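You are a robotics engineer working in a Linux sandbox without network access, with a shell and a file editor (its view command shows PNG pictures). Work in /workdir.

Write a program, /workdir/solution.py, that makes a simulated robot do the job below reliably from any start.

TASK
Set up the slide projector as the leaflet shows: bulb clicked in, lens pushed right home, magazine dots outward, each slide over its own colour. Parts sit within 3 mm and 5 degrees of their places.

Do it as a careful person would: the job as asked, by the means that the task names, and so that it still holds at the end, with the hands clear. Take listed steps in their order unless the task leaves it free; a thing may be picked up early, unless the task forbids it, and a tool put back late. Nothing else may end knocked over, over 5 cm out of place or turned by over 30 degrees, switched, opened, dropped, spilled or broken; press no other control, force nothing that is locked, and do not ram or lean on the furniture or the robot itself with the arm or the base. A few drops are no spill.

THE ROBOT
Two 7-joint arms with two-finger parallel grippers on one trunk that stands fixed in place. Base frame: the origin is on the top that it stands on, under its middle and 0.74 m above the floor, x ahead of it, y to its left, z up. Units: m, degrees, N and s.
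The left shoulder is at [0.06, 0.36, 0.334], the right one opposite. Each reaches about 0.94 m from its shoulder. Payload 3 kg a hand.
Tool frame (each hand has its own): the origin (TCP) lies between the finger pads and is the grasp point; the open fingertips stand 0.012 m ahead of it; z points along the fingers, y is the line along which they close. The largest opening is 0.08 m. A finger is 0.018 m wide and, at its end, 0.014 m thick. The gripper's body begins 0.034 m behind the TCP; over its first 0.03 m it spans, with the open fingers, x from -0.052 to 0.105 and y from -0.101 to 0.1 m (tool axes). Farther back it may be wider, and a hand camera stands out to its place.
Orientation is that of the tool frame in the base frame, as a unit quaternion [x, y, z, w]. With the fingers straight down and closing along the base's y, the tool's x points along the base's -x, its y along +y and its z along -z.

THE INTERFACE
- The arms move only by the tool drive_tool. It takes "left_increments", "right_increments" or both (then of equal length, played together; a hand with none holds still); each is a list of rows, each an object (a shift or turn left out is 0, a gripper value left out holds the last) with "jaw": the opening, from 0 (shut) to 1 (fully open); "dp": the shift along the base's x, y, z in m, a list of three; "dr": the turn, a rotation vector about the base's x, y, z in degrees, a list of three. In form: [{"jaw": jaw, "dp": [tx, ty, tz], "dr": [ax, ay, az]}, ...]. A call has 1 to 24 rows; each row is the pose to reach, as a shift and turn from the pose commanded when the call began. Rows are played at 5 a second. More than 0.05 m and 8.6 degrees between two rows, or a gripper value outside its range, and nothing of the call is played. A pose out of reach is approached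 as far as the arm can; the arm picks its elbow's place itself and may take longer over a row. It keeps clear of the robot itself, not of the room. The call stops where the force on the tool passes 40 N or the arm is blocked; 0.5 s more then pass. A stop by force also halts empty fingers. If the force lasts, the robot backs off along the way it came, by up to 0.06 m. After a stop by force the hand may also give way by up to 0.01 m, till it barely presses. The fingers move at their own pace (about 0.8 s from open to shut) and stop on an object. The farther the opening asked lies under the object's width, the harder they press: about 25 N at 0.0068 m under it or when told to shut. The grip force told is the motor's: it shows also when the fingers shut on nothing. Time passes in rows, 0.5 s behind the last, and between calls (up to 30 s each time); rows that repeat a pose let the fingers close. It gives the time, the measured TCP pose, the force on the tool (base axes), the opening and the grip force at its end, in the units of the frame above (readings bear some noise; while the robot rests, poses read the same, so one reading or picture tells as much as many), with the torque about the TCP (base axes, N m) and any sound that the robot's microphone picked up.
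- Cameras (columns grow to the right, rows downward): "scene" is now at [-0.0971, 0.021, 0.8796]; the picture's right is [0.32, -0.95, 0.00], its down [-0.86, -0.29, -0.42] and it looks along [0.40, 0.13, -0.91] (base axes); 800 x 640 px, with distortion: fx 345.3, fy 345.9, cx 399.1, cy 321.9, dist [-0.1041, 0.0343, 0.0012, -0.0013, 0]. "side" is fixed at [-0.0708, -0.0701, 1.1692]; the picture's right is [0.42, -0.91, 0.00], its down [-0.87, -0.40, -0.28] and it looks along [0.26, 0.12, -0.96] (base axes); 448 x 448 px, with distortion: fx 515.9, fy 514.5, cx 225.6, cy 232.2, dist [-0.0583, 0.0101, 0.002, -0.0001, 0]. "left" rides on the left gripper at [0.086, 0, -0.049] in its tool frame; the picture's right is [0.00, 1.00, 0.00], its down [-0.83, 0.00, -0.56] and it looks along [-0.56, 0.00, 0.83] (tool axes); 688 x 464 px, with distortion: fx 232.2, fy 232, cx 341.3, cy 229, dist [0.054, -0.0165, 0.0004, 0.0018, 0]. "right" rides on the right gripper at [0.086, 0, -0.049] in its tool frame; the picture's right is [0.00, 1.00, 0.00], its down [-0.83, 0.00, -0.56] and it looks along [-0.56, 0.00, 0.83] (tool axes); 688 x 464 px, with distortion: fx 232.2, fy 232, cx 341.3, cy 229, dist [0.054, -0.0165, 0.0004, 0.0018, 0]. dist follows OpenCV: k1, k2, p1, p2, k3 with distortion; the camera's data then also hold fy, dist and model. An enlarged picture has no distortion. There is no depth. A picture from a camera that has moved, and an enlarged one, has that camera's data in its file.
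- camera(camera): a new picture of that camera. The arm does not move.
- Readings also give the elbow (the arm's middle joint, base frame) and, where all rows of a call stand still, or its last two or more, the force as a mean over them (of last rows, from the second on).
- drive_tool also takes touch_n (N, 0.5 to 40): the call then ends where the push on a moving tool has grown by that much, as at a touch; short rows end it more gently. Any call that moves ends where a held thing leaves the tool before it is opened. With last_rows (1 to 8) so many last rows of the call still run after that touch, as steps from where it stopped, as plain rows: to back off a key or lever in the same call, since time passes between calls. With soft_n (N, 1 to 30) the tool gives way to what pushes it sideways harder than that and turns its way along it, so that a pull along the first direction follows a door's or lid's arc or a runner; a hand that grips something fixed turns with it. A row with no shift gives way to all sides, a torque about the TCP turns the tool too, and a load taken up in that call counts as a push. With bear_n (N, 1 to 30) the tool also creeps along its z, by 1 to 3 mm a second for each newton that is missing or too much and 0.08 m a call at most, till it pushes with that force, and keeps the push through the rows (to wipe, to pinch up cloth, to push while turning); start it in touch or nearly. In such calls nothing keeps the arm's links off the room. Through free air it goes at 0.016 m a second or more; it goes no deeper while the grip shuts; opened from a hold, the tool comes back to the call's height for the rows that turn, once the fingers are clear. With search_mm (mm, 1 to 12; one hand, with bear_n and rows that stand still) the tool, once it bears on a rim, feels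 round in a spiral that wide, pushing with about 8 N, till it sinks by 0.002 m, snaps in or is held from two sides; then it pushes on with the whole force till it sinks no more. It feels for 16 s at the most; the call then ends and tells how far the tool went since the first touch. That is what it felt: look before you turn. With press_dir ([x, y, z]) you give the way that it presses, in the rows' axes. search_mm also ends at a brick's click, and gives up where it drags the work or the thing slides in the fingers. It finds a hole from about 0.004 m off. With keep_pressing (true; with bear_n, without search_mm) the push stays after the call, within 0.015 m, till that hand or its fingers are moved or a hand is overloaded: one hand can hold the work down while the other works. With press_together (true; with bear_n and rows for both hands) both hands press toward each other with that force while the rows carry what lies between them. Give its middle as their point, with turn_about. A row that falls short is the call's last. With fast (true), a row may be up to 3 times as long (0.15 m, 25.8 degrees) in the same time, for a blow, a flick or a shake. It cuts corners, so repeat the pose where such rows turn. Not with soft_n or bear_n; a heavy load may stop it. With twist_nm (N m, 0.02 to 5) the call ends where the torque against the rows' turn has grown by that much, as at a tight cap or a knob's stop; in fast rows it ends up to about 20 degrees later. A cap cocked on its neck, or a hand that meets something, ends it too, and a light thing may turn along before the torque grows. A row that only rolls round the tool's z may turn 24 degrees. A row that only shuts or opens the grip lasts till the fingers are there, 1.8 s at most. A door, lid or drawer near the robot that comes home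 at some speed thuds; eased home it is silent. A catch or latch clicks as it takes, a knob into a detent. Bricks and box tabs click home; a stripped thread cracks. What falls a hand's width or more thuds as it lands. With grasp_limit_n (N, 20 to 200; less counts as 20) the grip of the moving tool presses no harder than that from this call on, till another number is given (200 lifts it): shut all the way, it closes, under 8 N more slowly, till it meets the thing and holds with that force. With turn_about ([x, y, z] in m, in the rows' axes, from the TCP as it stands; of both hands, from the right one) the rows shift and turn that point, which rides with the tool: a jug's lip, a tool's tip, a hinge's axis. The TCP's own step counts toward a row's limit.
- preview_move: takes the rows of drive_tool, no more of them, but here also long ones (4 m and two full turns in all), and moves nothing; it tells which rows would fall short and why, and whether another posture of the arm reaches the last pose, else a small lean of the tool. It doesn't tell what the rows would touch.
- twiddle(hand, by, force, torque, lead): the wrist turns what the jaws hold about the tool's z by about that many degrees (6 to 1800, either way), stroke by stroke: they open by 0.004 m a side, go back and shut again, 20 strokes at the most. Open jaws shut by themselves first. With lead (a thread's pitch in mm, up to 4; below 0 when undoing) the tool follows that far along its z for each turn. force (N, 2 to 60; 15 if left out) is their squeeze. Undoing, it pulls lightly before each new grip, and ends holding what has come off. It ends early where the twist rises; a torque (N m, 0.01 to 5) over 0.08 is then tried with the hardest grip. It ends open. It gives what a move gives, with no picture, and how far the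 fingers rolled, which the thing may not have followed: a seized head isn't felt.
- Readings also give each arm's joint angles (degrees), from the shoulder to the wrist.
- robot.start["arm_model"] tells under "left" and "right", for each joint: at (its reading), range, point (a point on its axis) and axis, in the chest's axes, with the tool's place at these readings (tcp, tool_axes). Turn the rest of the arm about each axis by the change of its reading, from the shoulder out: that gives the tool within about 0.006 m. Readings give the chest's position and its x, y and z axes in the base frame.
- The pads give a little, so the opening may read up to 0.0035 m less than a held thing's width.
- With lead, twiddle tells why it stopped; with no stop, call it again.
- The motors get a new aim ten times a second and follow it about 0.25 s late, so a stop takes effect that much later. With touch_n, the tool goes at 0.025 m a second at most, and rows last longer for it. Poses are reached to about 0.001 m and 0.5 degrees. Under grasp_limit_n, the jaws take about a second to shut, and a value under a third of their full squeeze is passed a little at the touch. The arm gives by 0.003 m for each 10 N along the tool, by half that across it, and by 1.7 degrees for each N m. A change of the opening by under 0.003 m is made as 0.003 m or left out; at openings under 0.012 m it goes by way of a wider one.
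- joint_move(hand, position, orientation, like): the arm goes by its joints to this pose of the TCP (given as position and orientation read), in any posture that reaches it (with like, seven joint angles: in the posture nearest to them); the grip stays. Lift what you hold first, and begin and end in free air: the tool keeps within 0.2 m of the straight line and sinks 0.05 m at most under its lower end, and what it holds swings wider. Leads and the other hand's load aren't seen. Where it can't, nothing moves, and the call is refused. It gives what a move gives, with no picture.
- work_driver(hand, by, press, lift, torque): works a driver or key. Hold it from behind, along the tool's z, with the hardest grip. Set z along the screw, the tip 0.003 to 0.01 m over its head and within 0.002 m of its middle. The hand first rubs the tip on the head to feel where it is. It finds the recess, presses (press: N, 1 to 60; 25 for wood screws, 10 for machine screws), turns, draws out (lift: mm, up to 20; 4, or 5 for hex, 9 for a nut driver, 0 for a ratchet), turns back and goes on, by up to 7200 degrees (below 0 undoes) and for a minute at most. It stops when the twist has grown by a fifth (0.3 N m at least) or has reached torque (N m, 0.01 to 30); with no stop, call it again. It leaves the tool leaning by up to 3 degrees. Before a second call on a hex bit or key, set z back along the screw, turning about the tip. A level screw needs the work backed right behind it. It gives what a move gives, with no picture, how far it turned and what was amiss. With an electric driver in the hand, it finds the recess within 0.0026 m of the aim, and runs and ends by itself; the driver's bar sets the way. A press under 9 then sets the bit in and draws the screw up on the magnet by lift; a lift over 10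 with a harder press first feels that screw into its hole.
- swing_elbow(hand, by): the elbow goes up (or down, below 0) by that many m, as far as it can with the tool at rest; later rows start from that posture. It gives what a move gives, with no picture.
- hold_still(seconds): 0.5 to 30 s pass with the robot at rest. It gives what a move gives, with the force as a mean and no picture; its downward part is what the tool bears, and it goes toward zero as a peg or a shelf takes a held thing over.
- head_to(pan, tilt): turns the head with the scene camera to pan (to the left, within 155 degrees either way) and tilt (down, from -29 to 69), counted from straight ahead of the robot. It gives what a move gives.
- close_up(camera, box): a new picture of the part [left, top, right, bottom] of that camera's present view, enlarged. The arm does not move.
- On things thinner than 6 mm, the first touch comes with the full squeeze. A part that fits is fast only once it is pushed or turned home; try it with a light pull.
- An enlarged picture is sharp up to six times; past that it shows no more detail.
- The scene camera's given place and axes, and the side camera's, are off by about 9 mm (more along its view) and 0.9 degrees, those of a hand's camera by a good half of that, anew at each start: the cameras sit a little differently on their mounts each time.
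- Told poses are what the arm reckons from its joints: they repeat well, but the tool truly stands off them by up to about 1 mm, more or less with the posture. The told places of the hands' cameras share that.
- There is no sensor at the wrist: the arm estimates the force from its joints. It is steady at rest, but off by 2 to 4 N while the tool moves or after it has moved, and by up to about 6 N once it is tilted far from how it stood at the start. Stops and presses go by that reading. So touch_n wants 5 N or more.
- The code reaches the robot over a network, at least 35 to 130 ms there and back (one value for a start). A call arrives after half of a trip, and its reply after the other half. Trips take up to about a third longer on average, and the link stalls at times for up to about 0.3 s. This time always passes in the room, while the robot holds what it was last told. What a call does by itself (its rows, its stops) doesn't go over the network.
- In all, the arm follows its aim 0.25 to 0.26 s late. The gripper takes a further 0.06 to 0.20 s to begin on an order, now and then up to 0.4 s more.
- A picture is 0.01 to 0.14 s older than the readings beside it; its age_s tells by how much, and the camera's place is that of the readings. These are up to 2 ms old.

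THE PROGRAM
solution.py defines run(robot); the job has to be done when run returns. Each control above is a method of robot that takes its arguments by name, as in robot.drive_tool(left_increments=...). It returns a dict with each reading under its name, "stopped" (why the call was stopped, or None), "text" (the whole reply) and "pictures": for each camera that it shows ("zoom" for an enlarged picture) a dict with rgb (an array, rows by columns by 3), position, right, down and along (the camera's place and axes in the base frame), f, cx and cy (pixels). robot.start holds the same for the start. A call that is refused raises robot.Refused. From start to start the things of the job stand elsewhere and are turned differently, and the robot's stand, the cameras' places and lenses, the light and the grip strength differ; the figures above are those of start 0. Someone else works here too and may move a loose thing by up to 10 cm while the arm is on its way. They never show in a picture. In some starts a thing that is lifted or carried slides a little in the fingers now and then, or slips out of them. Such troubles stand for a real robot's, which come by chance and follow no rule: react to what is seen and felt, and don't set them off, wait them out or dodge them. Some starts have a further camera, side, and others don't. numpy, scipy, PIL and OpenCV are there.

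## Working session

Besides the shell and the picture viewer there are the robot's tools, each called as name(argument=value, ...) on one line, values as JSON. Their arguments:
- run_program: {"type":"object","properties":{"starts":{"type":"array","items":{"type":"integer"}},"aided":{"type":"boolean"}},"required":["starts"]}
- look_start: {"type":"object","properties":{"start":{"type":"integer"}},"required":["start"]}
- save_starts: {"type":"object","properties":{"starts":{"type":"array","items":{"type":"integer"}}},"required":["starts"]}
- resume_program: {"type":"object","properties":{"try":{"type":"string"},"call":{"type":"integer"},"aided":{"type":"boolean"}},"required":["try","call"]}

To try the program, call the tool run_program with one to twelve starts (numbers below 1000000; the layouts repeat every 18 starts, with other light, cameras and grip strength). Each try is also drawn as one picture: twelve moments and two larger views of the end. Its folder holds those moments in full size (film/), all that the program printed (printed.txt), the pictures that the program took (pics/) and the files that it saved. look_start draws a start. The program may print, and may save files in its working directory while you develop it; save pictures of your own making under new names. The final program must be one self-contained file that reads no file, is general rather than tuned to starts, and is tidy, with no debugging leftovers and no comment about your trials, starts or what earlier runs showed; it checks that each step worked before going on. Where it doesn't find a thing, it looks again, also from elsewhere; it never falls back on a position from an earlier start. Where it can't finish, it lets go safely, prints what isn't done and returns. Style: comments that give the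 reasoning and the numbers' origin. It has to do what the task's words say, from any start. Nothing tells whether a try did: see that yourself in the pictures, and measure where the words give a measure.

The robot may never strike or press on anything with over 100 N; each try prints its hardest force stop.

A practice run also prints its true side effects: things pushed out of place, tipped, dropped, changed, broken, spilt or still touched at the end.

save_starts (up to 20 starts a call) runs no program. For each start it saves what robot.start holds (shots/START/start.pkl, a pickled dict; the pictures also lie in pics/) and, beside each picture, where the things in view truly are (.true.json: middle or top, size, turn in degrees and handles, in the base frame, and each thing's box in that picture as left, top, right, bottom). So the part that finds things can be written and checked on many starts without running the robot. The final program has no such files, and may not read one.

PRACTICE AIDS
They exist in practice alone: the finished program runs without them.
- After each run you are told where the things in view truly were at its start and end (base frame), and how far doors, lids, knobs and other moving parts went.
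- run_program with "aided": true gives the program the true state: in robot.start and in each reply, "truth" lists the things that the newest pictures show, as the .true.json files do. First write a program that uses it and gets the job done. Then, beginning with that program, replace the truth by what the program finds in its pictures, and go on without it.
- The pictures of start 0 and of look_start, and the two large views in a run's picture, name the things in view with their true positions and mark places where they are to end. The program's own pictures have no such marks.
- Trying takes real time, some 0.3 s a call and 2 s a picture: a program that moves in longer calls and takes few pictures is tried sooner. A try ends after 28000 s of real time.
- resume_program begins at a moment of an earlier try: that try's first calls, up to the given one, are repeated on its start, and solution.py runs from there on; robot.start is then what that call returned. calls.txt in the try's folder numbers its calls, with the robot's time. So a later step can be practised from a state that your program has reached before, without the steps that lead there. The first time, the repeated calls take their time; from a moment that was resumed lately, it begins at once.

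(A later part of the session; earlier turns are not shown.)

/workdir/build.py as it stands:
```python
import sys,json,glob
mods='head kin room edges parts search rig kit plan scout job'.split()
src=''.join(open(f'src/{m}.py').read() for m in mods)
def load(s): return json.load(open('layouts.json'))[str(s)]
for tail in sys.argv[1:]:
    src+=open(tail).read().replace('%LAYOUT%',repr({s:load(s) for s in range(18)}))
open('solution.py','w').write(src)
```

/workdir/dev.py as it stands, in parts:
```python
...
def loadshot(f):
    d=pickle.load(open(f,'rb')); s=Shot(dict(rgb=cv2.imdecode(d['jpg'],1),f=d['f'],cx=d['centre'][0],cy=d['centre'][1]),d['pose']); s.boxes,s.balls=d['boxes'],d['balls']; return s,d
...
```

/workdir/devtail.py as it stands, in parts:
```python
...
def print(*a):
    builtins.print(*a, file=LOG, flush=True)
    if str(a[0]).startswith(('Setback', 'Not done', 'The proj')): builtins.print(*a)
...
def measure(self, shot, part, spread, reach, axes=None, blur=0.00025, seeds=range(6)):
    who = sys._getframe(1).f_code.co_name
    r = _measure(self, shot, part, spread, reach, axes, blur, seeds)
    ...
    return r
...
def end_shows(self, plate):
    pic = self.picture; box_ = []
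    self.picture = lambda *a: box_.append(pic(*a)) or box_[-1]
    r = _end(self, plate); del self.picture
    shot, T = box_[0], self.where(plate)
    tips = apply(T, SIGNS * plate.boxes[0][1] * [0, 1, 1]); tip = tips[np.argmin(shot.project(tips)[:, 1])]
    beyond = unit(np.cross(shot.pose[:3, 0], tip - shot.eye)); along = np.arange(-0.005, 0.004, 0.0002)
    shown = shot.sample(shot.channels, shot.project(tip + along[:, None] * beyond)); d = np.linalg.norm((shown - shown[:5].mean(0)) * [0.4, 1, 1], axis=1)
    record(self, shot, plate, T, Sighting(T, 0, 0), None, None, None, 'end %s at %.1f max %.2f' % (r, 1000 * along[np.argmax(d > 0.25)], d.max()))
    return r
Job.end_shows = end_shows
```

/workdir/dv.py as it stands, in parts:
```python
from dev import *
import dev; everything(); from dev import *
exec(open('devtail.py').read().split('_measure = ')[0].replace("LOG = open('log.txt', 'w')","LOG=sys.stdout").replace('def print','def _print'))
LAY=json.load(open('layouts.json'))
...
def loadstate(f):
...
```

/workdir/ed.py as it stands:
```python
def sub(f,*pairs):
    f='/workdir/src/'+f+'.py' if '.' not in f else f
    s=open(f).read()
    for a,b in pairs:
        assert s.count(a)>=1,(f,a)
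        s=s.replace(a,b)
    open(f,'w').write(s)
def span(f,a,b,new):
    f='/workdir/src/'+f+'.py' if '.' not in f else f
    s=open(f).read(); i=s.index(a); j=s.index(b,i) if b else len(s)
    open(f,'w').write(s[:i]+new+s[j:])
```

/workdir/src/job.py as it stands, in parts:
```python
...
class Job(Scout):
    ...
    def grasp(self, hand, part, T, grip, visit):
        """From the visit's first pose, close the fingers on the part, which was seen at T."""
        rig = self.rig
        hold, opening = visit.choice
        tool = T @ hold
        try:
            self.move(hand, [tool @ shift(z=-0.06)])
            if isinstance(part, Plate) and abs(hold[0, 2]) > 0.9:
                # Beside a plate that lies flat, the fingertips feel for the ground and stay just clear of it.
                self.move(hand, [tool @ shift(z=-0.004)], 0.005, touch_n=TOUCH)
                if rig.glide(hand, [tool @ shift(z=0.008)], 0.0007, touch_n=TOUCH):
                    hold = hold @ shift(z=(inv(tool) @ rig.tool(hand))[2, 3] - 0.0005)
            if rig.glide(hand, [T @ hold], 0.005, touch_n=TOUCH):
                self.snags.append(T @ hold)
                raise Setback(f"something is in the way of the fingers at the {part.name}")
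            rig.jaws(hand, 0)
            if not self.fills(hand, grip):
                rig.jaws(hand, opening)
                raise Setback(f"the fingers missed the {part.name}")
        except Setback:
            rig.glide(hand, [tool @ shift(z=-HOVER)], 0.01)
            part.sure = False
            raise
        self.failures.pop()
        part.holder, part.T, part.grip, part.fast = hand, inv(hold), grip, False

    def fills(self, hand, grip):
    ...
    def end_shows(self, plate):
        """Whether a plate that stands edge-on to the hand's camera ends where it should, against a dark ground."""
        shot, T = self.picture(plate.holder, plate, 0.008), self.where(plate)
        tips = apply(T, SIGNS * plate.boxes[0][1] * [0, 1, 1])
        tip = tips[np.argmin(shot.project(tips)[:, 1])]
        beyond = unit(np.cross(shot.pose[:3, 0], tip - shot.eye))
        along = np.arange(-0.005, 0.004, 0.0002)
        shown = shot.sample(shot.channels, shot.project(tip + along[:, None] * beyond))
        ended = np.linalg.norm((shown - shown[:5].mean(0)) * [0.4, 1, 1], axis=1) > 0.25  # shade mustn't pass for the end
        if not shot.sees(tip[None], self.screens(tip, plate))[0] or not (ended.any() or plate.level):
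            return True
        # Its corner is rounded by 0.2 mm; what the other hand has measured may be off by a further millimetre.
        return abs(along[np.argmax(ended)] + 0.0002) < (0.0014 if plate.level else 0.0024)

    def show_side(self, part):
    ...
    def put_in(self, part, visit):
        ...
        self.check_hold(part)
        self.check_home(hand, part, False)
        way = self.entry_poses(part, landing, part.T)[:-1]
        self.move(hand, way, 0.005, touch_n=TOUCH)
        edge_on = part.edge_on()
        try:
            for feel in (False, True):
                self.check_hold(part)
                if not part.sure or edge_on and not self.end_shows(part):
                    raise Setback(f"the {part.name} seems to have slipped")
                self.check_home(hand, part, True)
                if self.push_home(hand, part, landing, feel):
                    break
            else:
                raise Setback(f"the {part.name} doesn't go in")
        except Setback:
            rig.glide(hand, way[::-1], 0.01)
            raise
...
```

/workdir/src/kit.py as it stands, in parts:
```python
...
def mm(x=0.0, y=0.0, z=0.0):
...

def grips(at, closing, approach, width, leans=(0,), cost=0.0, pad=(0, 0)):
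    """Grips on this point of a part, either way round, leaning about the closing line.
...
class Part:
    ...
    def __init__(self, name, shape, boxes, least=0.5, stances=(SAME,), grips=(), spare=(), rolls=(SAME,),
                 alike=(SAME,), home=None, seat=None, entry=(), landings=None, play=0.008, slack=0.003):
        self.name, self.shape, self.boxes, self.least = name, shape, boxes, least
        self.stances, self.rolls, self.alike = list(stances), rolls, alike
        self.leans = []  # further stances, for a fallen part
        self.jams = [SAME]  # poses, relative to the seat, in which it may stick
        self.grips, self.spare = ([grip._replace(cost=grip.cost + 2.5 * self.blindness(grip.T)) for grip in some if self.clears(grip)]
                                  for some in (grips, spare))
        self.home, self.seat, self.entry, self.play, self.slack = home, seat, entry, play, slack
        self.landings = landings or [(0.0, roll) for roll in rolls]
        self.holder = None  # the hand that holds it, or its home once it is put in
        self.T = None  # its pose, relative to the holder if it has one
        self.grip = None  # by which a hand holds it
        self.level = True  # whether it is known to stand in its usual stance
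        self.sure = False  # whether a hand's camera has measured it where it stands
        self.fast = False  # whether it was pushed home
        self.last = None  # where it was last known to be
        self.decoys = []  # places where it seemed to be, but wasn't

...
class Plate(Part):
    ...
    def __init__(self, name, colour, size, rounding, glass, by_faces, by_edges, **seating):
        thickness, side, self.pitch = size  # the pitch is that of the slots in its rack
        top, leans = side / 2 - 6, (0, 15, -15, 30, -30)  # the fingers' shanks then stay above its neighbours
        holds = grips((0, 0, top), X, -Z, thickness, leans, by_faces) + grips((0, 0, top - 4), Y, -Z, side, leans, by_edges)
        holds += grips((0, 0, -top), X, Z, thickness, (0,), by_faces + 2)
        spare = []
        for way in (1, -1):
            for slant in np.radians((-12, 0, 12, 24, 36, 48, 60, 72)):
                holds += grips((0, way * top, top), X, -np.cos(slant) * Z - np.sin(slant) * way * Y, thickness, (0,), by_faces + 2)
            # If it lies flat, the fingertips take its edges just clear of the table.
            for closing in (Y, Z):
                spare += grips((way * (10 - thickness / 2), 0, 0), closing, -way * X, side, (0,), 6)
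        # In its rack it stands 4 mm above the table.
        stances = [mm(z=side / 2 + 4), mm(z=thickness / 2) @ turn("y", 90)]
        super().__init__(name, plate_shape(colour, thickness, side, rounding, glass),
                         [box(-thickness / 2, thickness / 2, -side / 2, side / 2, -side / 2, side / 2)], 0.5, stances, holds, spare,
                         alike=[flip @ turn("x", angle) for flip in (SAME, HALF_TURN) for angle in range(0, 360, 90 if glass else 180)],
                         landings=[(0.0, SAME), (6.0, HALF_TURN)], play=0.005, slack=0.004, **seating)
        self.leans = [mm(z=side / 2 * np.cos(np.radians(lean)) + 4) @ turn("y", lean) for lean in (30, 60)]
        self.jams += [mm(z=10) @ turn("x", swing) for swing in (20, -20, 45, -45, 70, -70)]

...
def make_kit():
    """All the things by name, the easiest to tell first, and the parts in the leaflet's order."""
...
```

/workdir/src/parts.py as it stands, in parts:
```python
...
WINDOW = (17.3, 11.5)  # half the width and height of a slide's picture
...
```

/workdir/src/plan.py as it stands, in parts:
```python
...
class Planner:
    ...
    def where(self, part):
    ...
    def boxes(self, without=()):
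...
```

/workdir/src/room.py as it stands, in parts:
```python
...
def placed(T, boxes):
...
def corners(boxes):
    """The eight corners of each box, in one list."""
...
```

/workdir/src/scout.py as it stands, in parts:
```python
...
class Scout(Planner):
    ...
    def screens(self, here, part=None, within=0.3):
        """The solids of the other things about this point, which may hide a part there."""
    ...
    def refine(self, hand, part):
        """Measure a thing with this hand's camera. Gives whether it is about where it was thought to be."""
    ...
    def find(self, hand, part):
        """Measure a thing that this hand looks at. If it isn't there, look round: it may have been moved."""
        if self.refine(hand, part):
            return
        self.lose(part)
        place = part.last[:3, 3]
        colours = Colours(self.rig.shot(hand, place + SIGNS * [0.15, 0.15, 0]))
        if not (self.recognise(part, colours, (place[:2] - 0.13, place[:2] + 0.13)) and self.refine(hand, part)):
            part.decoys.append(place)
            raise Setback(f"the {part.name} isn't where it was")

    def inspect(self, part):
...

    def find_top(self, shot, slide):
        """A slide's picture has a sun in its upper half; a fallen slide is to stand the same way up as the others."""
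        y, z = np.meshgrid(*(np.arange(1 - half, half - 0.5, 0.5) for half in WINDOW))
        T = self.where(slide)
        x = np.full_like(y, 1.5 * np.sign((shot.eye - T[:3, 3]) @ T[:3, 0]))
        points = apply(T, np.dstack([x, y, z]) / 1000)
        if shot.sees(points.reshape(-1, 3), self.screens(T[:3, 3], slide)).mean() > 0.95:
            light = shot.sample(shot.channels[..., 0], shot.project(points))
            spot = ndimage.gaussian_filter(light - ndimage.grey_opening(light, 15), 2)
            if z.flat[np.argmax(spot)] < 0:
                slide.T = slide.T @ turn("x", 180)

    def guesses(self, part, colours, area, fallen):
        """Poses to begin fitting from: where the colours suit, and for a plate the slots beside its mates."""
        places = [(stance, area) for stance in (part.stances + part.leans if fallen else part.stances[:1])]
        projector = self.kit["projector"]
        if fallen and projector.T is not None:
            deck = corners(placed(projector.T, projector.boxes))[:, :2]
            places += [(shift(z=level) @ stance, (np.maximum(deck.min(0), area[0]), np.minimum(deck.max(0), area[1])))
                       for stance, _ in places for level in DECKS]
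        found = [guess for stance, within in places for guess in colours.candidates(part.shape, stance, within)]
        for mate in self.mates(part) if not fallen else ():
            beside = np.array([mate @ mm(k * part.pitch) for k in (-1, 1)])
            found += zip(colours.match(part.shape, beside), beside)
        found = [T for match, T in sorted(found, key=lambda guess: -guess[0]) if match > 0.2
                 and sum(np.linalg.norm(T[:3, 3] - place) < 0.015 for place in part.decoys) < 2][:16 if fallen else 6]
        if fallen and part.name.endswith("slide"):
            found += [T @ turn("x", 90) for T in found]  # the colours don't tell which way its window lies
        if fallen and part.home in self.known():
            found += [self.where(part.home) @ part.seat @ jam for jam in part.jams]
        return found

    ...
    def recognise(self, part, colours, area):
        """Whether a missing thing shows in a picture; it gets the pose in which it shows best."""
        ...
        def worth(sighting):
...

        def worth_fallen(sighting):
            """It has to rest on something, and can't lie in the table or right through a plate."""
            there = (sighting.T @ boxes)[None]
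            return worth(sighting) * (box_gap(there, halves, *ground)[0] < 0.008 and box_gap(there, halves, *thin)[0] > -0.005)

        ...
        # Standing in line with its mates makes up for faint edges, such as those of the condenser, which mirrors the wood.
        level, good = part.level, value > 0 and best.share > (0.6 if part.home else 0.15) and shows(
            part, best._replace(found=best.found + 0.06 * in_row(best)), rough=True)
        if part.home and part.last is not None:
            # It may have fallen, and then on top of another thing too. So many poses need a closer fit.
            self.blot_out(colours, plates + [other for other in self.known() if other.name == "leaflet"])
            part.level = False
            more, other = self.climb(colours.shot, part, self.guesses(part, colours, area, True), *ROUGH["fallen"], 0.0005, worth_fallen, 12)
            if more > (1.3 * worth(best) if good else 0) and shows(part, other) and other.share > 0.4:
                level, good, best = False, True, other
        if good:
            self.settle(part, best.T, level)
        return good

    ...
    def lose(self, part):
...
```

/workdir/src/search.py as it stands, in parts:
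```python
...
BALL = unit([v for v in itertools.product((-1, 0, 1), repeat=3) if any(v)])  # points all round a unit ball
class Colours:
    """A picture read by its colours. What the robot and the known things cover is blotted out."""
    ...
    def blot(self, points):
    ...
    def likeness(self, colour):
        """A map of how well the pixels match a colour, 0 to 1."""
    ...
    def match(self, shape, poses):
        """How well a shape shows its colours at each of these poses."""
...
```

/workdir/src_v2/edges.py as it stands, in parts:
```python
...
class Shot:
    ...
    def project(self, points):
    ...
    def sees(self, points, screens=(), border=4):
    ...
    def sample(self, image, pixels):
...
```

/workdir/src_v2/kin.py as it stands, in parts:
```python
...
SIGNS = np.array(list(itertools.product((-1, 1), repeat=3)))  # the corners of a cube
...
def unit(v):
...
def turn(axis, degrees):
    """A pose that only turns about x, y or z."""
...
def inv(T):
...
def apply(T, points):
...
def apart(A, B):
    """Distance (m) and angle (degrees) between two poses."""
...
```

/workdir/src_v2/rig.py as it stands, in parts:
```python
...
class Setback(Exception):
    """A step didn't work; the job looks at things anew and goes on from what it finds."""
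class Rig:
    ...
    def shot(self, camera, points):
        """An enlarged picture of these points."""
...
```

View /workdir/v/a.png

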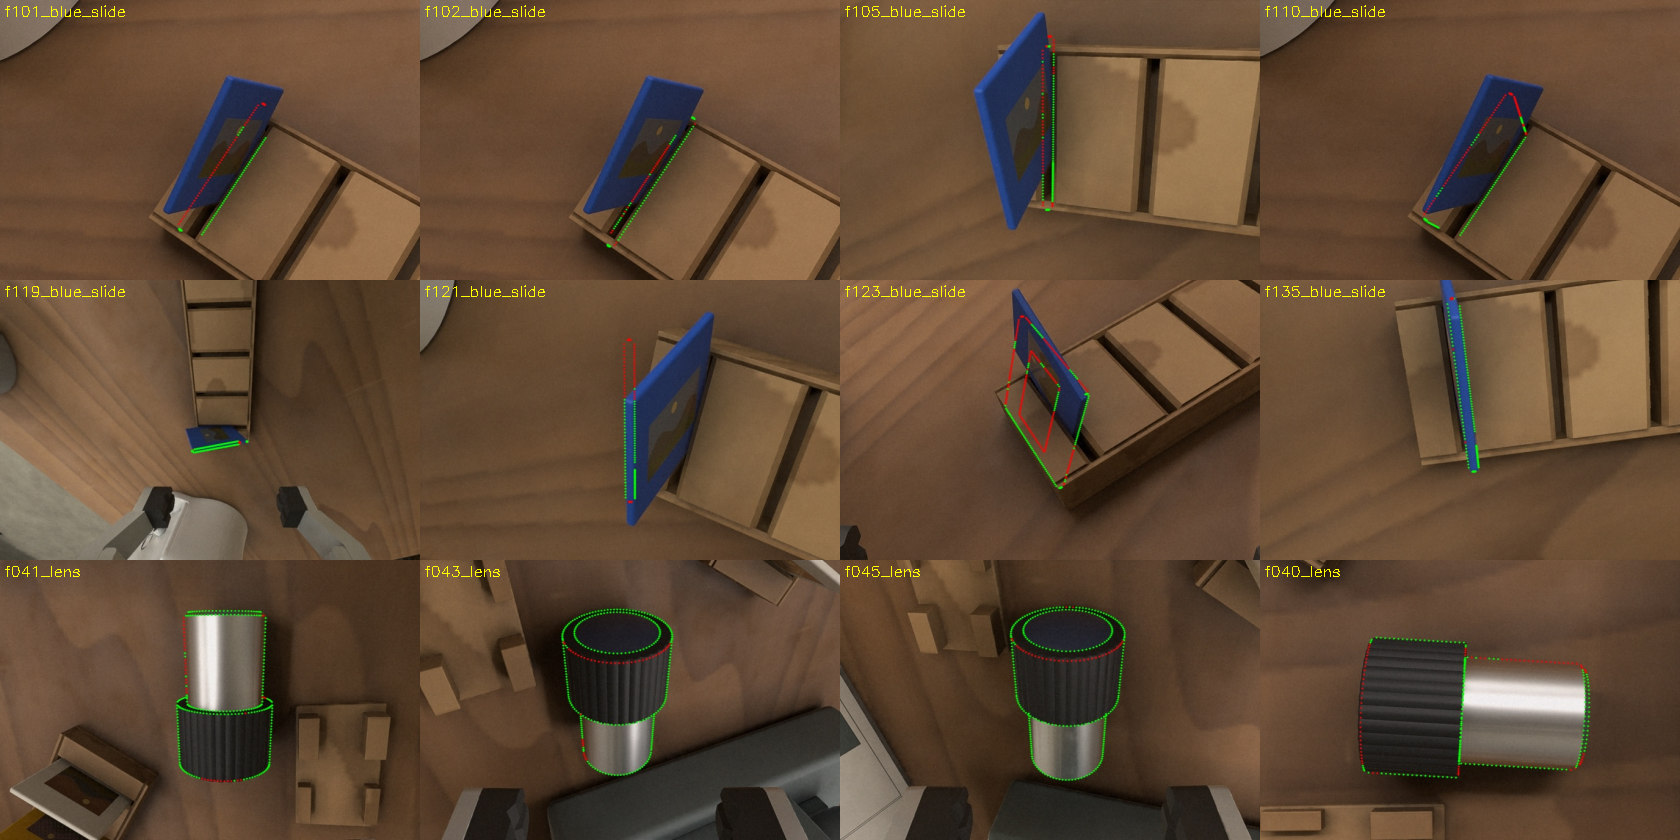

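```bash
cd /workdir && cat src/search.py; sed -n '/^def fit/,$p' src/edges.py
```

```text
# ---------------------------------------------------------------- finding things by their colours
WOOD = np.float32([140, 98, 66])  # each picture is balanced so that the table shows this colour
# Brightness, warmth and greenness of each colour in such pictures, and how widely each of them scatters.
PAINTS = {"wood": (4.65, 0.69, 0.02, 0.35, 0.13, 0.05), "pine": (4.95, 0.64, 0.045, 0.18, 0.1, 0.05),
          "hole": (4.1, 0.65, 0.03, 0.35, 0.25, 0.08), "enamel": (4.9, 0.03, 0.04, 0.35, 0.12, 0.06),
          "black": (4.1, 0.17, 0, 0.3, 0.2, 0.06), "steel": (5.15, 0.2, 0.01, 0.55, 0.18, 0.06),
          "glass": (4.67, 0.25, 0.015, 0.45, 0.22, 0.06), "brass": (4.45, 1.08, 0.22, 0.6, 0.35, 0.12),
          "grey": (4.95, 0.26, 0.03, 0.4, 0.13, 0.06), "jade": (4.55, 0.03, 0.37, 0.4, 0.17, 0.13),
          "red": (4.35, 1.2, -0.42, 0.5, 0.35, 0.18), "white": (5.3, 0.23, 0.01, 0.35, 0.15, 0.06),
          "blue": (4.5, -0.6, -0.15, 0.5, 0.4, 0.15), "yellow": (4.8, 1.3, 0.36, 0.5, 0.4, 0.16),
          "green": (4.4, 0.22, 0.5, 0.5, 0.2, 0.18)}
VIVID = ("red", "blue", "yellow", "green", "brass")  # close to, these look purer still
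RIVALS = {"green": "jade", "jade": "green", "white": "grey", "grey": "white"}  # these are easily mistaken
BALL = unit([v for v in itertools.product((-1, 0, 1), repeat=3) if any(v)])  # points all round a unit ball


class Colours:
    """A picture read by its colours. What the robot and the known things cover is blotted out."""

    def __init__(self, shot):
        self.shot, self.maps = shot, {}
        pixels = shot.rgb[::4, ::4].reshape(-1, 3).astype(np.float32)
        r, g, b = np.log(pixels + 5).T
        wood = (r - b > 0.45) & (r - b < 1.2) & (abs(g - (r + b) / 2) < 0.12)
        gain = WOOD / np.median(pixels[wood], 0) if wood.mean() > 0.03 else 1.15
        r, g, b = np.moveaxis(np.log(cv2.GaussianBlur(shot.rgb.astype(np.float32), (0, 0), 0.7) * gain + 12), -1, 0)
        self.channels = np.dstack([(r + g + b) / 3, r - b, g - (r + b) / 2])
        self.glare = np.float32(0.8) * (shot.rgb.min(-1) > 245)  # metal may mirror the lamp
        self.covered = np.zeros(shot.rgb.shape[:2], np.uint8)
        self.uncover()

    def uncover(self):
        """Leave only the robot blotted out."""
        self.covered[:] = 0
        self.cover(self.shot.boxes + FRAME_BOXES)
        for *centre, radius in self.shot.balls:
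            self.blot(centre + 1.15 * radius * BALL)

    def blot(self, points):
        if (apply(inv(self.shot.pose), points)[:, 2] > 0.01).any():
            pixels = np.clip(self.shot.project(points), -2e4, 2e4).astype(np.int32)
            cv2.fillConvexPoly(self.covered, cv2.convexHull(pixels), 1)

    def cover(self, boxes, margin=0.001):
        for T, half in boxes:
            self.blot(apply(T, SIGNS * (half + margin)))

    def likeness(self, colour):
        """A map of how well the pixels match a colour, 0 to 1."""
        if colour not in self.maps:
            like = self.nearness(colour)
            if colour in RIVALS:
                like = like * np.minimum(like / self.nearness(RIVALS[colour]), 1)
            self.maps[colour] = np.maximum(like, self.glare) if colour in ("grey", "steel") else like
        return self.maps[colour]

    def nearness(self, colour):
        middle, scatter = np.float32(PAINTS[colour]).reshape(2, 3)
        hue, channels = middle / scatter * np.float32([0, 1, 1]), self.channels / scatter
        if colour in VIVID:
            channels[..., 1:] /= np.maximum(channels @ hue / (hue @ hue), 1)[..., None]
        return 1 / (1 + np.square(np.square(channels - middle / scatter) @ np.ones(3, np.float32)) / 3)

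    def table(self):
        """Two opposite corners of the table, a little inside its edges, from the wide stretches of wood in the picture."""
        wood = cv2.morphologyEx((cv2.blur(self.likeness("wood"), (9, 9)) > 0.4).astype(np.uint8), cv2.MORPH_OPEN, np.ones((35, 35)))
        _, labels, sizes, _ = cv2.connectedComponentsWithStats(wood)
        wood &= (sizes[:, 4] > 0.05 * wood.sum())[labels]
        points = np.vstack([self.shot.on_level(np.argwhere(wood)[::50, ::-1], 0), *FOOT.values()])[:, :2]
        return np.maximum(points.min(0) + 0.025, [-0.03, -0.8]), np.minimum(points.max(0) - 0.025, [0.9, 0.8])

    def plain(self):
        """Where the picture shows wood with no more contrast than its grain has."""
        contrast = cv2.morphologyEx(self.channels[..., 0], cv2.MORPH_GRADIENT, np.ones((7, 7)))
        return (self.likeness("wood") > 0.3) & (contrast < 0.3) & (self.covered == 0)

    def shown(self, colour, points):
        """For each row of points, how well they show a colour. Where they are covered, that counts a little."""
        column, row = np.moveaxis(np.clip(self.shot.project(points), 0, self.shot.size - 1).round().astype(int), -1, 0)
        likeness = self.likeness(colour.split()[-1])[row, column]
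        if colour.startswith("not "):
            return np.where(self.covered[row, column], np.maximum(1 - likeness, 0.7), 1 - likeness).mean(-1)
        return np.where(self.covered[row, column], 0.2 + 0.2 * likeness, likeness).mean(-1)

    def match(self, shape, poses):
        """How well a shape shows its colours at each of these poses."""
        match = np.ones(len(poses))
        for colour, spots in shape.spots.items():
            alive = match > 0.1
            match[alive] *= self.shown(colour, spots @ poses[alive, :3, :3].transpose(0, 2, 1) + poses[alive, None, :3, 3])
        return match

    def candidates(self, shape, stance, area, most=5):
        """The poses in this stance, between these two corners of an area, that match best: (match, pose)."""
        def posed(places):
            poses = np.tile(SAME, (len(places), 1, 1))
            poses[:, :2, 3], poses[:, :3, :3] = places[:, :2], Rotation.from_rotvec(places[:, 2:] * Z).as_matrix()
            return poses @ stance

        colour, key = shape.key[0], apply(stance, shape.key[1])
        size = np.linalg.norm(np.vstack(list(shape.spots.values())), axis=1).max()
        step, yaws = min(size / 10, 0.015), np.radians(np.arange(0, 360, 10))
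        seeds = self.shot.on_level(np.argwhere((self.likeness(colour) > 0.4) > self.covered)[:, ::-1], key[2])[:, :2]
        seeds = seeds[((seeds > area[0]) & (seeds < area[1])).all(1)]
        cells, index, counts = np.unique(np.round(seeds / step) @ [1, 1e4], return_inverse=True, return_counts=True)
        if not len(cells):
            return []
        seeds = np.column_stack([np.bincount(index, seeds[:, i]) / counts for i in (0, 1)])
        yaws, seeds = np.tile(yaws, len(seeds)), np.repeat(seeds, len(yaws), 0)
        c, s = np.cos(yaws), np.sin(yaws)
        places = np.column_stack([seeds[:, 0] - c * key[0] + s * key[1], seeds[:, 1] - s * key[0] - c * key[1], yaws])
        match = np.concatenate([self.match(shape, posed(some)) for some in np.array_split(places, len(places) // 5000 + 1)])
        rng, found = np.random.default_rng(0), []
        while len(found) < most and match.max() > 0.14:
            best = places[np.argmax(match)]
            match[np.linalg.norm(places[:, :2] - best[:2], axis=1) < size / 2] = 0
            for narrow in (1, 0.6, 0.3):
                tries = best + np.vstack([O, rng.normal(size=(150, 3))]) * [step, step, 0.1] * narrow
                matches = self.match(shape, posed(tries))
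                best = tries[np.argsort(-matches)[:8]].mean(0)
            found.append((matches.max(), posed(best[None])[0]))
        return found
def fit(shape, T, shots, spread, reach, screens=(), axes=None, blur=0.00025, seed=0):
    """Move a shape until its edges lie on the pictures' edges.

    spread is how far the true pose may be from T, in m and degrees, along and about the given axes (a pose;
    the base's axes through the shape's origin if left out); reach is how far the edges are sought. Gives the
    pose, the share of the visible edge points that found an edge there, and the share that was in view.
    """
    spread = np.append(spread[:3], np.radians(spread[3:])) + 1e-7
    prior = pose(T[:3, 3]) if axes is None else axes
    axes = inv(T) @ prior
    rng = np.random.default_rng(seed)

    def departure(T):
        D = inv(prior) @ T @ axes
        return np.append(D[:3, 3], Rotation.from_matrix(D[:3, :3]).as_rotvec())

    for stage in range(4):
        marks = [m for m in (Marks(shape, T, s, reach, screens) for s in shots) if len(m.index) >= 8]
        if not marks:
            return T, 0.0, 0.0
        slopes = [m.slopes(T, axes) for m in marks]
        count = sum(len(m.index) for m in marks)
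        move, start = np.zeros(6), departure(T)
        if stage == 0 and reach > 0.001:
            # Parallel edges make false fits, so try many poses at once and close in on the best few.
            leverage = np.sqrt(np.mean(np.vstack([(J / m.scale) ** 2 for J, m in zip(slopes, marks)]), 0))
            step, kept = np.minimum(spread, 0.4 * reach / (leverage + 1e-9)), np.zeros((1, 6))
            for narrow in (1, 0.45, 0.2, 0.1):
                tries = np.vstack([kept, kept[rng.integers(len(kept), size=500)] + rng.normal(size=(500, 6)) * step * narrow])
                score = sum(m.scores(tries, J, max(reach * narrow * 0.25, blur)) for J, m in zip(slopes, marks)) / count
                kept = tries[np.argsort(0.002 * (((tries + start) / spread) ** 2).sum(1) - score)[:12]]
            move = kept[0]
        for width in (2.5, 2, 1.5, 1, 1, 1) if stage < 2 else (1, 1, 1):
            H, g = np.diag(spread ** -2.0), -(move + start) / spread ** 2
            for J, m in zip(slopes, marks):
                shifts = J @ move
                w = m.agreement(shifts, blur * width)
                pull = (w * (m.offset - shifts[:, None])).sum(1) / (w.sum(1) + 1e-9)
                # Neighbouring points err alike, so ten of them count as one measurement.
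                w = w.max(1) / m.width(blur) ** 2 * 0.1
                H += (J.T * w) @ J
                g += J.T @ (w * pull)
            move = move + np.linalg.solve(H, g)
        T = squared(T @ axes @ twist(move) @ inv(axes))
        reach = max(reach / 3, 4 * blur)
    found = sum(m.agreement(J @ move, 2 * blur).max(1).sum() for J, m in zip(slopes, marks)) / count
    return T, found, max(m.share for m in marks)
```

```bash
cd /workdir && cat > t52.py <<'E'
from dv import *
import glob,re
kit,_=make_kit(); rows=[]
COL={'condenser':'grey','heat filter':'jade'}
def overlap(C,plate,T):
    colour=COL.get(plate.name,plate.name.split()[0]); like=C.likeness(colour); shot=C.shot; half=plate.boxes[0][1]
    def mask(points):
        m=np.zeros(like.shape,np.uint8); cv2.fillConvexPoly(m,cv2.convexHull(np.clip(shot.project(apply(T,points)),-2e4,2e4).astype(np.int32)),1); return m>0
    whole,window,about=mask(SIGNS*half),mask(SIGNS*half*[1,0.75,0.75]),mask(BALL*0.04)
    ok=(C.covered==0)
    inside=whole&~window&ok; outside=about&~whole&ok
    l=like>0.3
    return l[inside].mean(), l[outside].sum()/max(l[whole&ok].sum()+l[outside].sum(),1)
for log in sorted(glob.glob('runs/0[23]*/log.txt')):
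    if log<'runs/024': continue
    for l in open(log):
        m=re.match(r'\s*(f\d+_(\S+_slide|condenser|heat_filter)) (refine|climb4|climb12).* found (\S+) share (\S+).*vs truth \[(.*)\]',l)
        if not m: continue
        f=log[:-7]+m[1]+'.pkl'
        try: shot,d=loadshot(f)
        except Exception as e: continue
        if m[3]=='refine' and d['spread'][3]<1.9 or shot.size[0]>1000: continue
        plate=kit[d['part']]; C=Colours(shot)
        err=np.linalg.norm(np.array(m[6].split(),float))
        if float(m[4])<0.5: continue
        print(f[5:-4],m[3],'found',m[4],'share',m[5],'err %.1f'%err,'match %.2f'%C.match(plate.shape,d['T'][None])[0],'in %.2f out %.2f'%overlap(C,plate,d['T']))
E
OMP_NUM_THREADS=1 python3 t52.py > t52.txt; wc -l t52.txt; awk '$8<2.5' t52.txt | sort -k12 -n | awk '{print $1,$4,$6,$8,$10,$12,$14}' | head -14; echo; awk '$8<2.5' t52.txt | sort -k14 -n -r | awk '{print $1,$4,$6,$8,$10,$12,$14}' | head -8;  echo FALSE; awk '$8>=2.5 && $2!="climb4"' t52.txt | awk '{print $1,$4,$6,$8,$10,$12,$14}'
```

```text
115 t52.txt
028_start0/f093_white_slide 0.80 0.59 1.7 0.18 0.13 0.73
028_start6/f144_white_slide 0.83 0.53 2.0 0.45 0.16 0.00
032_start5/f071_white_slide 0.63 0.58 0.7 0.45 0.17 0.29
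030_start16/f040_heat_filter 0.63 1.00 0.7 0.38 0.25 0.00
028_start5/f074_white_slide 0.78 0.60 1.9 0.29 0.29 0.86
032_start14/f032_heat_filter 0.81 1.00 0.6 0.37 0.29 0.00
028_start7/f076_green_slide 0.85 0.56 1.8 0.23 0.30 0.02
028_start2/f021_condenser 0.76 0.75 1.0 0.39 0.34 0.29
028_start6/f044_heat_filter 0.84 0.64 1.2 0.35 0.35 0.01
028_start2/f097_blue_slide 0.82 0.57 2.2 0.57 0.41 0.00
028_start2/f084_green_slide 0.83 0.60 1.2 0.60 0.44 0.00
028_start5/f020_condenser 0.84 0.86 0.2 0.52 0.44 0.58
032_start5/f086_yellow_slide 0.63 0.57 0.6 0.57 0.44 0.00
028_start2/f077_yellow_slide 0.93 0.66 1.0 0.59 0.47 0.00

028_start5/f074_white_slide 0.78 0.60 1.9 0.29 0.29 0.86
028_start0/f093_white_slide 0.80 0.59 1.7 0.18 0.13 0.73
028_start5/f020_condenser 0.84 0.86 0.2 0.52 0.44 0.58
028_start2/f070_white_slide 0.99 1.00 2.4 0.46 0.74 0.55
032_start5/f071_white_slide 0.63 0.58 0.7 0.45 0.17 0.29
028_start2/f021_condenser 0.76 0.75 1.0 0.39 0.34 0.29
028_start7/f062_white_slide 0.82 0.56 1.8 0.57 0.57 0.22
028_start4/f020_condenser 0.79 0.83 0.8 0.49 0.74 0.22
FALSE
027_start0/f090_blue_slide 0.85 0.30 130.0 0.50 0.75 0.38
027_start0/f093_blue_slide 0.62 0.84 12.0 0.14 0.14 0.09
027_start0/f094_blue_slide 0.55 0.99 15.7 0.08 0.05 0.09
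027_start0/f095_blue_slide 0.69 1.00 22.4 0.07 0.04 0.15
027_start0/f096_blue_slide 0.58 1.00 23.9 0.24 0.14 0.05
027_start0/f097_blue_slide 0.67 1.00 25.4 0.06 0.06 0.20
027_start0/f099_blue_slide 0.84 1.00 32.6 0.71 0.42 0.15
027_start0/f100_blue_slide 0.79 1.00 31.2 0.61 0.42 0.11
027_start0/f101_blue_slide 0.78 1.00 29.9 0.59 0.48 0.14
027_start0/f109_blue_slide 0.59 0.87 25.7 0.19 0.02 0.90
027_start0/f110_blue_slide 0.60 0.91 25.8 0.18 0.02 0.89
027_start0/f112_blue_slide 0.83 0.87 16.0 0.67 0.65 0.65
027_start0/f113_blue_slide 0.59 0.88 17.0 0.35 0.37 0.76
027_start0/f115_blue_slide 0.96 0.24 64.0 0.60 0.68 0.23
027_start0/f121_blue_slide 0.56 0.59 29.2 0.51 0.29 0.26
027_start0/f124_blue_slide 0.54 0.88 34.1 0.43 0.32 0.58
027_start0/f129_blue_slide 0.78 0.68 19.6 0.48 0.46 0.24
027_start0/f130_blue_slide 0.74 0.56 16.6 0.06 0.08 0.94
027_start0/f131_blue_slide 0.51 0.48 26.0 0.11 0.05 0.94
027_start0/f132_blue_slide 0.56 0.89 21.0 0.41 0.38 0.29
027_start0/f137_blue_slide 0.70 0.27 43.0 0.22 0.00 0.22
027_start0/f139_blue_slide 0.52 1.00 115.5 0.19 0.15 0.20
027_start0/f144_blue_slide 0.68 0.33 82.4 0.67 0.53 0.41
027_start0/f147_blue_slide 0.67 0.42 128.9 0.33 0.17 0.84
027_start0/f149_blue_slide 0.67 0.71 23.0 0.70 0.66 0.19
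027_start0/f150_blue_slide 0.78 1.00 25.8 0.03 0.29 0.85
028_start0/f022_condenser 0.52 1.00 5.0 0.90 0.34 0.00
028_start0/f030_condenser 0.86 1.00 22.0 0.61 0.66 0.38
028_start0/f058_heat_filter 0.86 0.81 2.5 0.47 0.72 0.00
028_start0/f113_blue_slide 0.80 0.53 3.1 0.44 0.21 0.00
028_start0/f119_red_slide 0.88 0.53 2.7 0.29 0.42 0.11
028_start4/f094_white_slide 0.84 0.60 2.9 0.43 0.50 0.25
028_start5/f073_white_slide 0.75 0.56 4.4 0.44 0.16 0.34
028_start5/f080_blue_slide 0.78 0.56 2.9 0.49 0.44 0.01
028_start5/f086_yellow_slide 0.80 0.56 4.1 0.55 0.42 0.00
028_start6/f084_white_slide 0.86 0.62 6.4 0.39 0.40 0.24
028_start6/f085_white_slide 0.84 0.63 7.1 0.38 0.39 0.23
028_start6/f086_white_slide 0.90 0.92 5.4 0.38 0.34 0.13
028_start6/f096_blue_slide 0.94 1.00 9.2 0.57 0.78 0.03
028_start6/f097_blue_slide 0.92 0.63 2.6 0.72 0.55 0.00
030_start14/f096_blue_slide 0.88 1.00 7.2 0.93 0.70 0.58
030_start14/f097_blue_slide 0.72 0.97 4.9 0.09 0.18 0.97
030_start16/f028_heat_filter 0.82 1.00 16.9 0.56 0.52 0.25
030_start16/f029_heat_filter 0.60 1.00 11.2 0.61 0.71 0.08
030_start16/f041_heat_filter 0.80 1.00 3.7 0.30 0.03 0.00
030_start16/f042_heat_filter 0.73 1.00 5.5 0.27 0.00 0.00
033_start57/f101_blue_slide 0.54 1.00 12.9 0.22 0.33 0.78
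033_start57/f103_blue_slide 0.61 1.00 15.1 0.08 0.24 0.93
033_start57/f105_blue_slide 0.62 1.00 15.4 0.26 0.27 0.90
033_start57/f110_blue_slide 0.52 1.00 10.9 0.20 0.46 0.56
033_start57/f112_blue_slide 0.51 1.00 17.0 0.05 0.33 0.28
033_start57/f114_blue_slide 0.51 1.00 16.7 0.18 0.33 0.56
033_start57/f116_blue_slide 0.50 1.00 8.5 0.18 0.51 0.61
033_start57/f119_blue_slide 0.87 1.00 23.7 0.96 0.92 0.78
033_start57/f120_blue_slide 0.74 1.00 24.2 0.89 0.95 0.79
033_start57/f121_blue_slide 0.54 1.00 24.6 0.38 0.49 0.85
033_start57/f126_blue_slide 0.63 1.00 29.9 0.58 0.39 0.61
033_start57/f127_blue_slide 0.52 1.00 13.0 0.79 0.51 0.28
033_start57/f133_blue_slide 0.50 1.00 15.5 0.10 0.40 0.34
033_start57/f135_blue_slide 0.84 1.00 7.9 0.60 0.93 0.21
033_start57/f136_blue_slide 0.76 1.00 7.4 0.64 0.88 0.31
```

```bash
cd /workdir && cat > e2.py <<'E'
from ed import *
sub('search',
("""    def blot(self, points):
        if (apply(inv(self.shot.pose), points)[:, 2] > 0.01).any():
            pixels = np.clip(self.shot.project(points), -2e4, 2e4).astype(np.int32)
            cv2.fillConvexPoly(self.covered, cv2.convexHull(pixels), 1)
""","""    def blot(self, points, mask):
        \"\"\"Mark in a mask what lies within the outline of these points.\"\"\"
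        if (apply(inv(self.shot.pose), points)[:, 2] > 0.01).any():
            pixels = np.clip(self.shot.project(points), -2e4, 2e4).astype(np.int32)
            cv2.fillConvexPoly(mask, cv2.convexHull(pixels), 1)
        return mask
"""),
("self.blot(centre + 1.15 * radius * BALL)","self.blot(centre + 1.15 * radius * BALL, self.covered)"),
("self.blot(apply(T, SIGNS * (half + margin)))","self.blot(apply(T, SIGNS * (half + margin)), self.covered)"),
("""    def candidates(self""","""    def explained(self, colour, points):
        \"\"\"Of the pixels in this colour that lie in or near the outline of these points, the share inside it.\"\"\"
        shows = (self.likeness(colour) > 0.3) > self.covered
        inside, near = (np.count_nonzero(self.blot(some, np.zeros_like(self.covered)) & shows)
                        for some in (points, points.mean(0) + 0.045 * BALL))
        return (inside + 10) / (near + 10)

    def candidates(self"""))
sub('kit',
("""        self.jams += [mm(z=10)""","""        self.leans += [mm(z=side / 2 + 11) @ turn("x", swing) for swing in (20, 45)]  # dropped back askew into its rack
        self.jams += [mm(z=10)"""),
("""        self.fast = False  # whether it was pushed home
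""","""        self.fast = False  # whether it was pushed home
        self.alarms = 0  # how often it has seemed to slip in the present grip
"""))
sub('scout',
("""        if self.refine(hand, part):
            return
        self.lose(part)
        place = part.last[:3, 3]
        colours = Colours(self.rig.shot(hand, place + SIGNS * [0.15, 0.15, 0]))
        if not (self.recognise(part, colours, (place[:2] - 0.13, place[:2] + 0.13)) and self.refine(hand, part)):
            part.decoys.append(place)
            raise Setback(f"the {part.name} isn't where it was")
""","""        # Edges alone may mislead about a fallen plate, which looks like any two lines when it is taken as edge-on.
        fallen = isinstance(part, Plate) and part.holder is None and not (part.level or part.sure)
        if not fallen and self.refine(hand, part):
            return
        before = self.where(part)
        place = before[:3, 3]
        for reach in (0.035, 0.13) if fallen else (0.13,):
            part.last, part.holder, part.T, part.sure = before, None, None, False
            colours = Colours(self.rig.shot(hand, place + SIGNS * [reach + 0.02, reach + 0.02, 0.03]))
            if self.recognise(part, colours, (place[:2] - reach, place[:2] + reach)) and self.refine(hand, part):
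                return
        part.decoys.append(place)
        raise Setback(f"the {part.name} isn't where it was")
"""),
("""        if fallen and part.name.endswith("slide"):
            found +=""","""        if fallen and isinstance(part, Plate):
            found += [part.last @ turn("x", swing) for swing in (0, 20, -20, 45)]
        if fallen and part.name.endswith("slide"):
            found +="""),
("""        def worth_fallen(sighting):
            \"\"\"It has to rest on something, and can't lie in the table or right through a plate.\"\"\"
            there = (sighting.T @ boxes)[None]
            return worth(sighting) * (box_gap""","""        def worth_whole(sighting):
            \"\"\"A plate also has to account for all of its colour thereabouts.\"\"\"
            outline = corners(placed(sighting.T, part.boxes))
            return worth(sighting) * (colours.explained(part.shape.key[0], outline) ** 2 if isinstance(part, Plate) else 1)

        def worth_fallen(sighting):
            \"\"\"It has to rest on something, and can't lie in the table or right through a plate.\"\"\"
            there = (sighting.T @ boxes)[None]
            return worth_whole(sighting) * (box_gap"""),
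("if more > (1.3 * worth(best) if good else 0)","if more > (1.3 * worth_whole(best) if good else 0)"))
sub('job',
("""        part.holder, part.T, part.grip, part.fast = hand, inv(hold), grip, False
""","""        part.holder, part.T, part.grip, part.fast, part.alarms = hand, inv(hold), grip, False, 0
"""),
("""        along = np.arange(-0.005, 0.004, 0.0002)
        shown = shot.sample(shot.channels, shot.project(tip + along[:, None] * beyond))
        ended = np.linalg.norm((shown - shown[:5].mean(0)) * [0.4, 1, 1], axis=1) > 0.25  # shade mustn't pass for the end
""","""        along = np.arange(-0.005, 0.004, 0.0002)
        shown = shot.sample(shot.channels, shot.project(tip + along[:, None] * beyond))
        # The end is the first sharp step in colour. It measures 0.2 at least, and the edge of a shadow under 0.1.
        steps = np.linalg.norm((shown[4:] - shown[:-4]) * [0.4, 1, 1], axis=1)
        ended = steps > np.clip(0.55 * steps.max(), 0.1, 0.2)
"""),
("""        # Its corner is rounded by 0.2 mm; what the other hand has measured may be off by a further millimetre.
        return abs(along[np.argmax(ended)] + 0.0002) < (0.0014 if plate.level else 0.0024)
""","""        end = along[2 + np.argmax(ended) + np.argmax(steps[np.argmax(ended):][:5])]
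        # Its corner is rounded by 0.2 mm; what the other hand has measured may be off by a further millimetre.
        return abs(end + 0.0002) < (0.0013 if plate.level else 0.0021)
"""),
("""\"\"\"Whether a plate that stands edge-on to the hand's camera ends where it should, against a dark ground.\"\"\"""",
 """\"\"\"Whether a plate that stands edge-on to the hand's camera ends where it should.\"\"\""""),
("""                if not part.sure or edge_on and not self.end_shows(part):
""","""                # After the other hand has looked twice, the touch may decide.
                if not part.sure or edge_on and part.alarms < 2 and not self.end_shows(part):
                    part.alarms += 1
"""))
s=open('devtail.py').read()
s=s.replace("d = np.linalg.norm((shown - shown[:5].mean(0)) * [0.4, 1, 1], axis=1)","d = np.linalg.norm((shown[4:] - shown[:-4]) * [0.4, 1, 1], axis=1); k = np.argmax(d > np.clip(0.55 * d.max(), 0.1, 0.2))").replace("1000 * along[np.argmax(d > 0.25)]","1000 * along[2 + k + np.argmax(d[k:k + 5])]")
open('devtail.py','w').write(s)
E
python3 e2.py && python3 build.py devtail.py && cat > t53.py <<'E'
from dv import *
import glob,time,sys
# re-recognise a fallen plate in saved near pictures
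def trial(state,files,name):
    for f in files:
        J=loadstate(state); p=J.kit[name]; shot,d=loadshot(f)
        p.last,p.T,p.holder,p.sure,p.decoys=d['T0'],None,None,False,[]; p.grip=p.grips[0]; place=p.last[:3,3]
        t=time.time(); ok=J.recognise(p,Colours(shot),(place[:2]-.035,place[:2]+.035))
        if ok:
            s=J.measure(shot,p,[0.005,0.005,0.006,5,5,5],0.012)
            print(f[5:],ok,(s.T[:3,3]*1000).round(1),'n',s.T[:3,0].round(2),'up',s.T[2,1:3].round(2),'found %.2f'%s.found,'%.0fs'%(time.time()-t))
        else: print(f[5:],ok)
R='runs/033_start57/'
trial(R+'s106.pkl',[R+'f%d_blue_slide.pkl'%k for k in (101,103,105,110,112,114,116,119,121,123,129,133,135)],'blue slide')
E
OMP_NUM_THREADS=1 python3 t53.py
```

```text
033_start57/f101_blue_slide.pkl True [ 184.2 -204.9   36.4] n [-0.51 -0.86 -0.  ] up [0.92 0.38] found 0.82 7s
033_start57/f103_blue_slide.pkl True [ 183.8 -205.7   37. ] n [-0.51 -0.86  0.01] up [0.93 0.38] found 0.79 4s
033_start57/f105_blue_slide.pkl True [ 183.6 -205.6   36.8] n [-0.51 -0.86  0.01] up [-0.38  0.92] found 0.61 5s
033_start57/f110_blue_slide.pkl True [ 183.8 -205.2   36.7] n [-0.5  -0.86 -0.  ] up [0.92 0.39] found 0.81 4s
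033_start57/f112_blue_slide.pkl True [ 184.  -205.4   36.3] n [-0.51 -0.86 -0.  ] up [ 0.37 -0.93] found 0.90 4s
033_start57/f114_blue_slide.pkl True [ 183.8 -205.4   36.7] n [-0.5  -0.87  0.  ] up [-0.92 -0.38] found 0.82 5s
033_start57/f116_blue_slide.pkl True [ 183.7 -205.    36.6] n [-0.51 -0.86 -0.  ] up [0.92 0.39] found 0.82 5s
033_start57/f119_blue_slide.pkl True [ 182.7 -205.8   34.4] n [-0.51 -0.86 -0.  ] up [0.92 0.38] found 0.62 4s
033_start57/f121_blue_slide.pkl True [ 183.7 -205.5   36.8] n [-0.51 -0.86  0.01] up [-0.92 -0.39] found 0.80 4s
033_start57/f123_blue_slide.pkl True [ 180.3 -214.7   36.5] n [-0.35 -0.93  0.07] up [-0.36  0.93] found 0.84 3s
033_start57/f129_blue_slide.pkl True [ 180.2 -214.1   36.1] n [-0.35 -0.93  0.07] up [-0.93 -0.37] found 0.85 5s
033_start57/f133_blue_slide.pkl True [ 180.2 -214.1   36.2] n [-0.36 -0.93  0.07] up [ 0.37 -0.93] found 0.60 6s
033_start57/f135_blue_slide.pkl True [ 175.  -210.9   55.8] n [-0.36 -0.93  0.02] up [0.93 0.36] found 0.81 5s
```

```bash
cd /workdir && cat > e3.py <<'E'
from ed import *
span('scout','    def find_top(','    def guesses(','''    def find_top(self, shot, slide):
        """A slide's picture is wider than high, with a sun in its upper half. A fallen slide is to stand like the others."""
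        y, z = np.meshgrid(*[np.arange(-21.75, 22, 0.5)] * 2)
        T = self.where(slide)
        points = apply(T, np.dstack([np.full_like(y, 1.5 * np.sign((shot.eye - T[:3, 3]) @ T[:3, 0])), y, z]) / 1000)
        if slide.level or shot.sees(points.reshape(-1, 3), self.screens(T[:3, 3], slide)).mean() < 0.85:
            return
        face = shot.sample(shot.channels, shot.project(points))
        unlike = np.linalg.norm(face - np.median(face[np.maximum(abs(y), abs(z)) > 19], 0), axis=-1)
        # Of the four strips at this distance from the middle, those above and below the picture show the mount's colour.
        strips = [unlike[(abs(way * a - np.mean(WINDOW)) < 1.5) & (abs(b) < 9)].mean() for a, b in ((y, z), (z, y)) for way in (1, -1)]
        if np.argmin(strips) < 2:
            slide.T, y, z = slide.T @ turn("x", 90), z, -y
        window = (abs(y) < WINDOW[0] - 1) & (abs(z) < WINDOW[1] - 1)
        light = np.where(window, face[..., 0], face[window, 0].min())
        spot = ndimage.gaussian_filter(light - ndimage.grey_opening(light, 15), 2)
        if z.flat[np.argmax(spot)] < 0:
            slide.T = slide.T @ turn("x", 180)

''')
E
python3 e3.py && python3 build.py devtail.py && cat > t54.py <<'E'
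from dv import *
import glob,re
J=loadstate('runs/033_start57/s106.pkl'); J.screens=lambda *a: []; ims=[]
for l in open('t52.txt'):
    w=l.split()
    if 'slide' not in w[0] or float(w[3])<0.75 or float(w[5])<0.9: continue
    shot,d=loadshot('runs/'+w[0]+'.pkl'); p=J.kit[d['part']]; p.holder=None; p.level=False
    if abs(unit(shot.eye-d['T'][:3,3])@d['T'][:3,0])<0.3 or float(w[-1])>0.6: continue
    Ts=[]
    for a in (0,90,180,270): p.T=d['T']@turn('x',a); J.find_top(shot,p); Ts.append(p.T)
    y,z=np.meshgrid(np.arange(-25,25,.4),np.arange(25,-25,-.4)); T=Ts[0]
    px=shot.project(apply(T,np.dstack([0*y,y,z])/1000)).astype(np.float32)
    im=cv2.remap(shot.rgb[...,::-1].copy(),px[...,0],px[...,1],1); cv2.putText(im,w[0][:3]+w[0][9:16]+' '+str([round(apart(T,U)[1]) for U in Ts[1:]]),(0,10),0,.3,(0,255,255)); ims.append(im)
for k in (101,103,105,110,112,114,116,121,123,129,133):
    shot,d=loadshot('runs/033_start57/f%d_blue_slide.pkl'%k); p=J.kit['blue slide']; J2=loadstate('runs/033_start57/s106.pkl'); q=J2.kit['blue slide']
    q.last,q.T,q.holder,q.sure,q.decoys=d['T0'],None,None,False,[]; place=q.last[:3,3]; J2.recognise(q,Colours(shot),(place[:2]-.035,place[:2]+.035)); J2.find_top(shot,q); T=q.T
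    px=shot.project(apply(T,np.dstack([0*y,y,z])/1000)).astype(np.float32)
    im=cv2.remap(shot.rgb[...,::-1].copy(),px[...,0],px[...,1],1); cv2.putText(im,str(k)+str(T[2,1:3].round(2)),(0,10),0,.3,(0,255,255)); ims.append(im)
while len(ims)%8: ims.append(0*im)
cv2.imwrite('v/a.png',np.vstack([np.hstack(ims[i:i+8]) for i in range(0,len(ims),8)]))
E
OMP_NUM_THREADS=1 python3 t54.py
```

```text
(no output)
```

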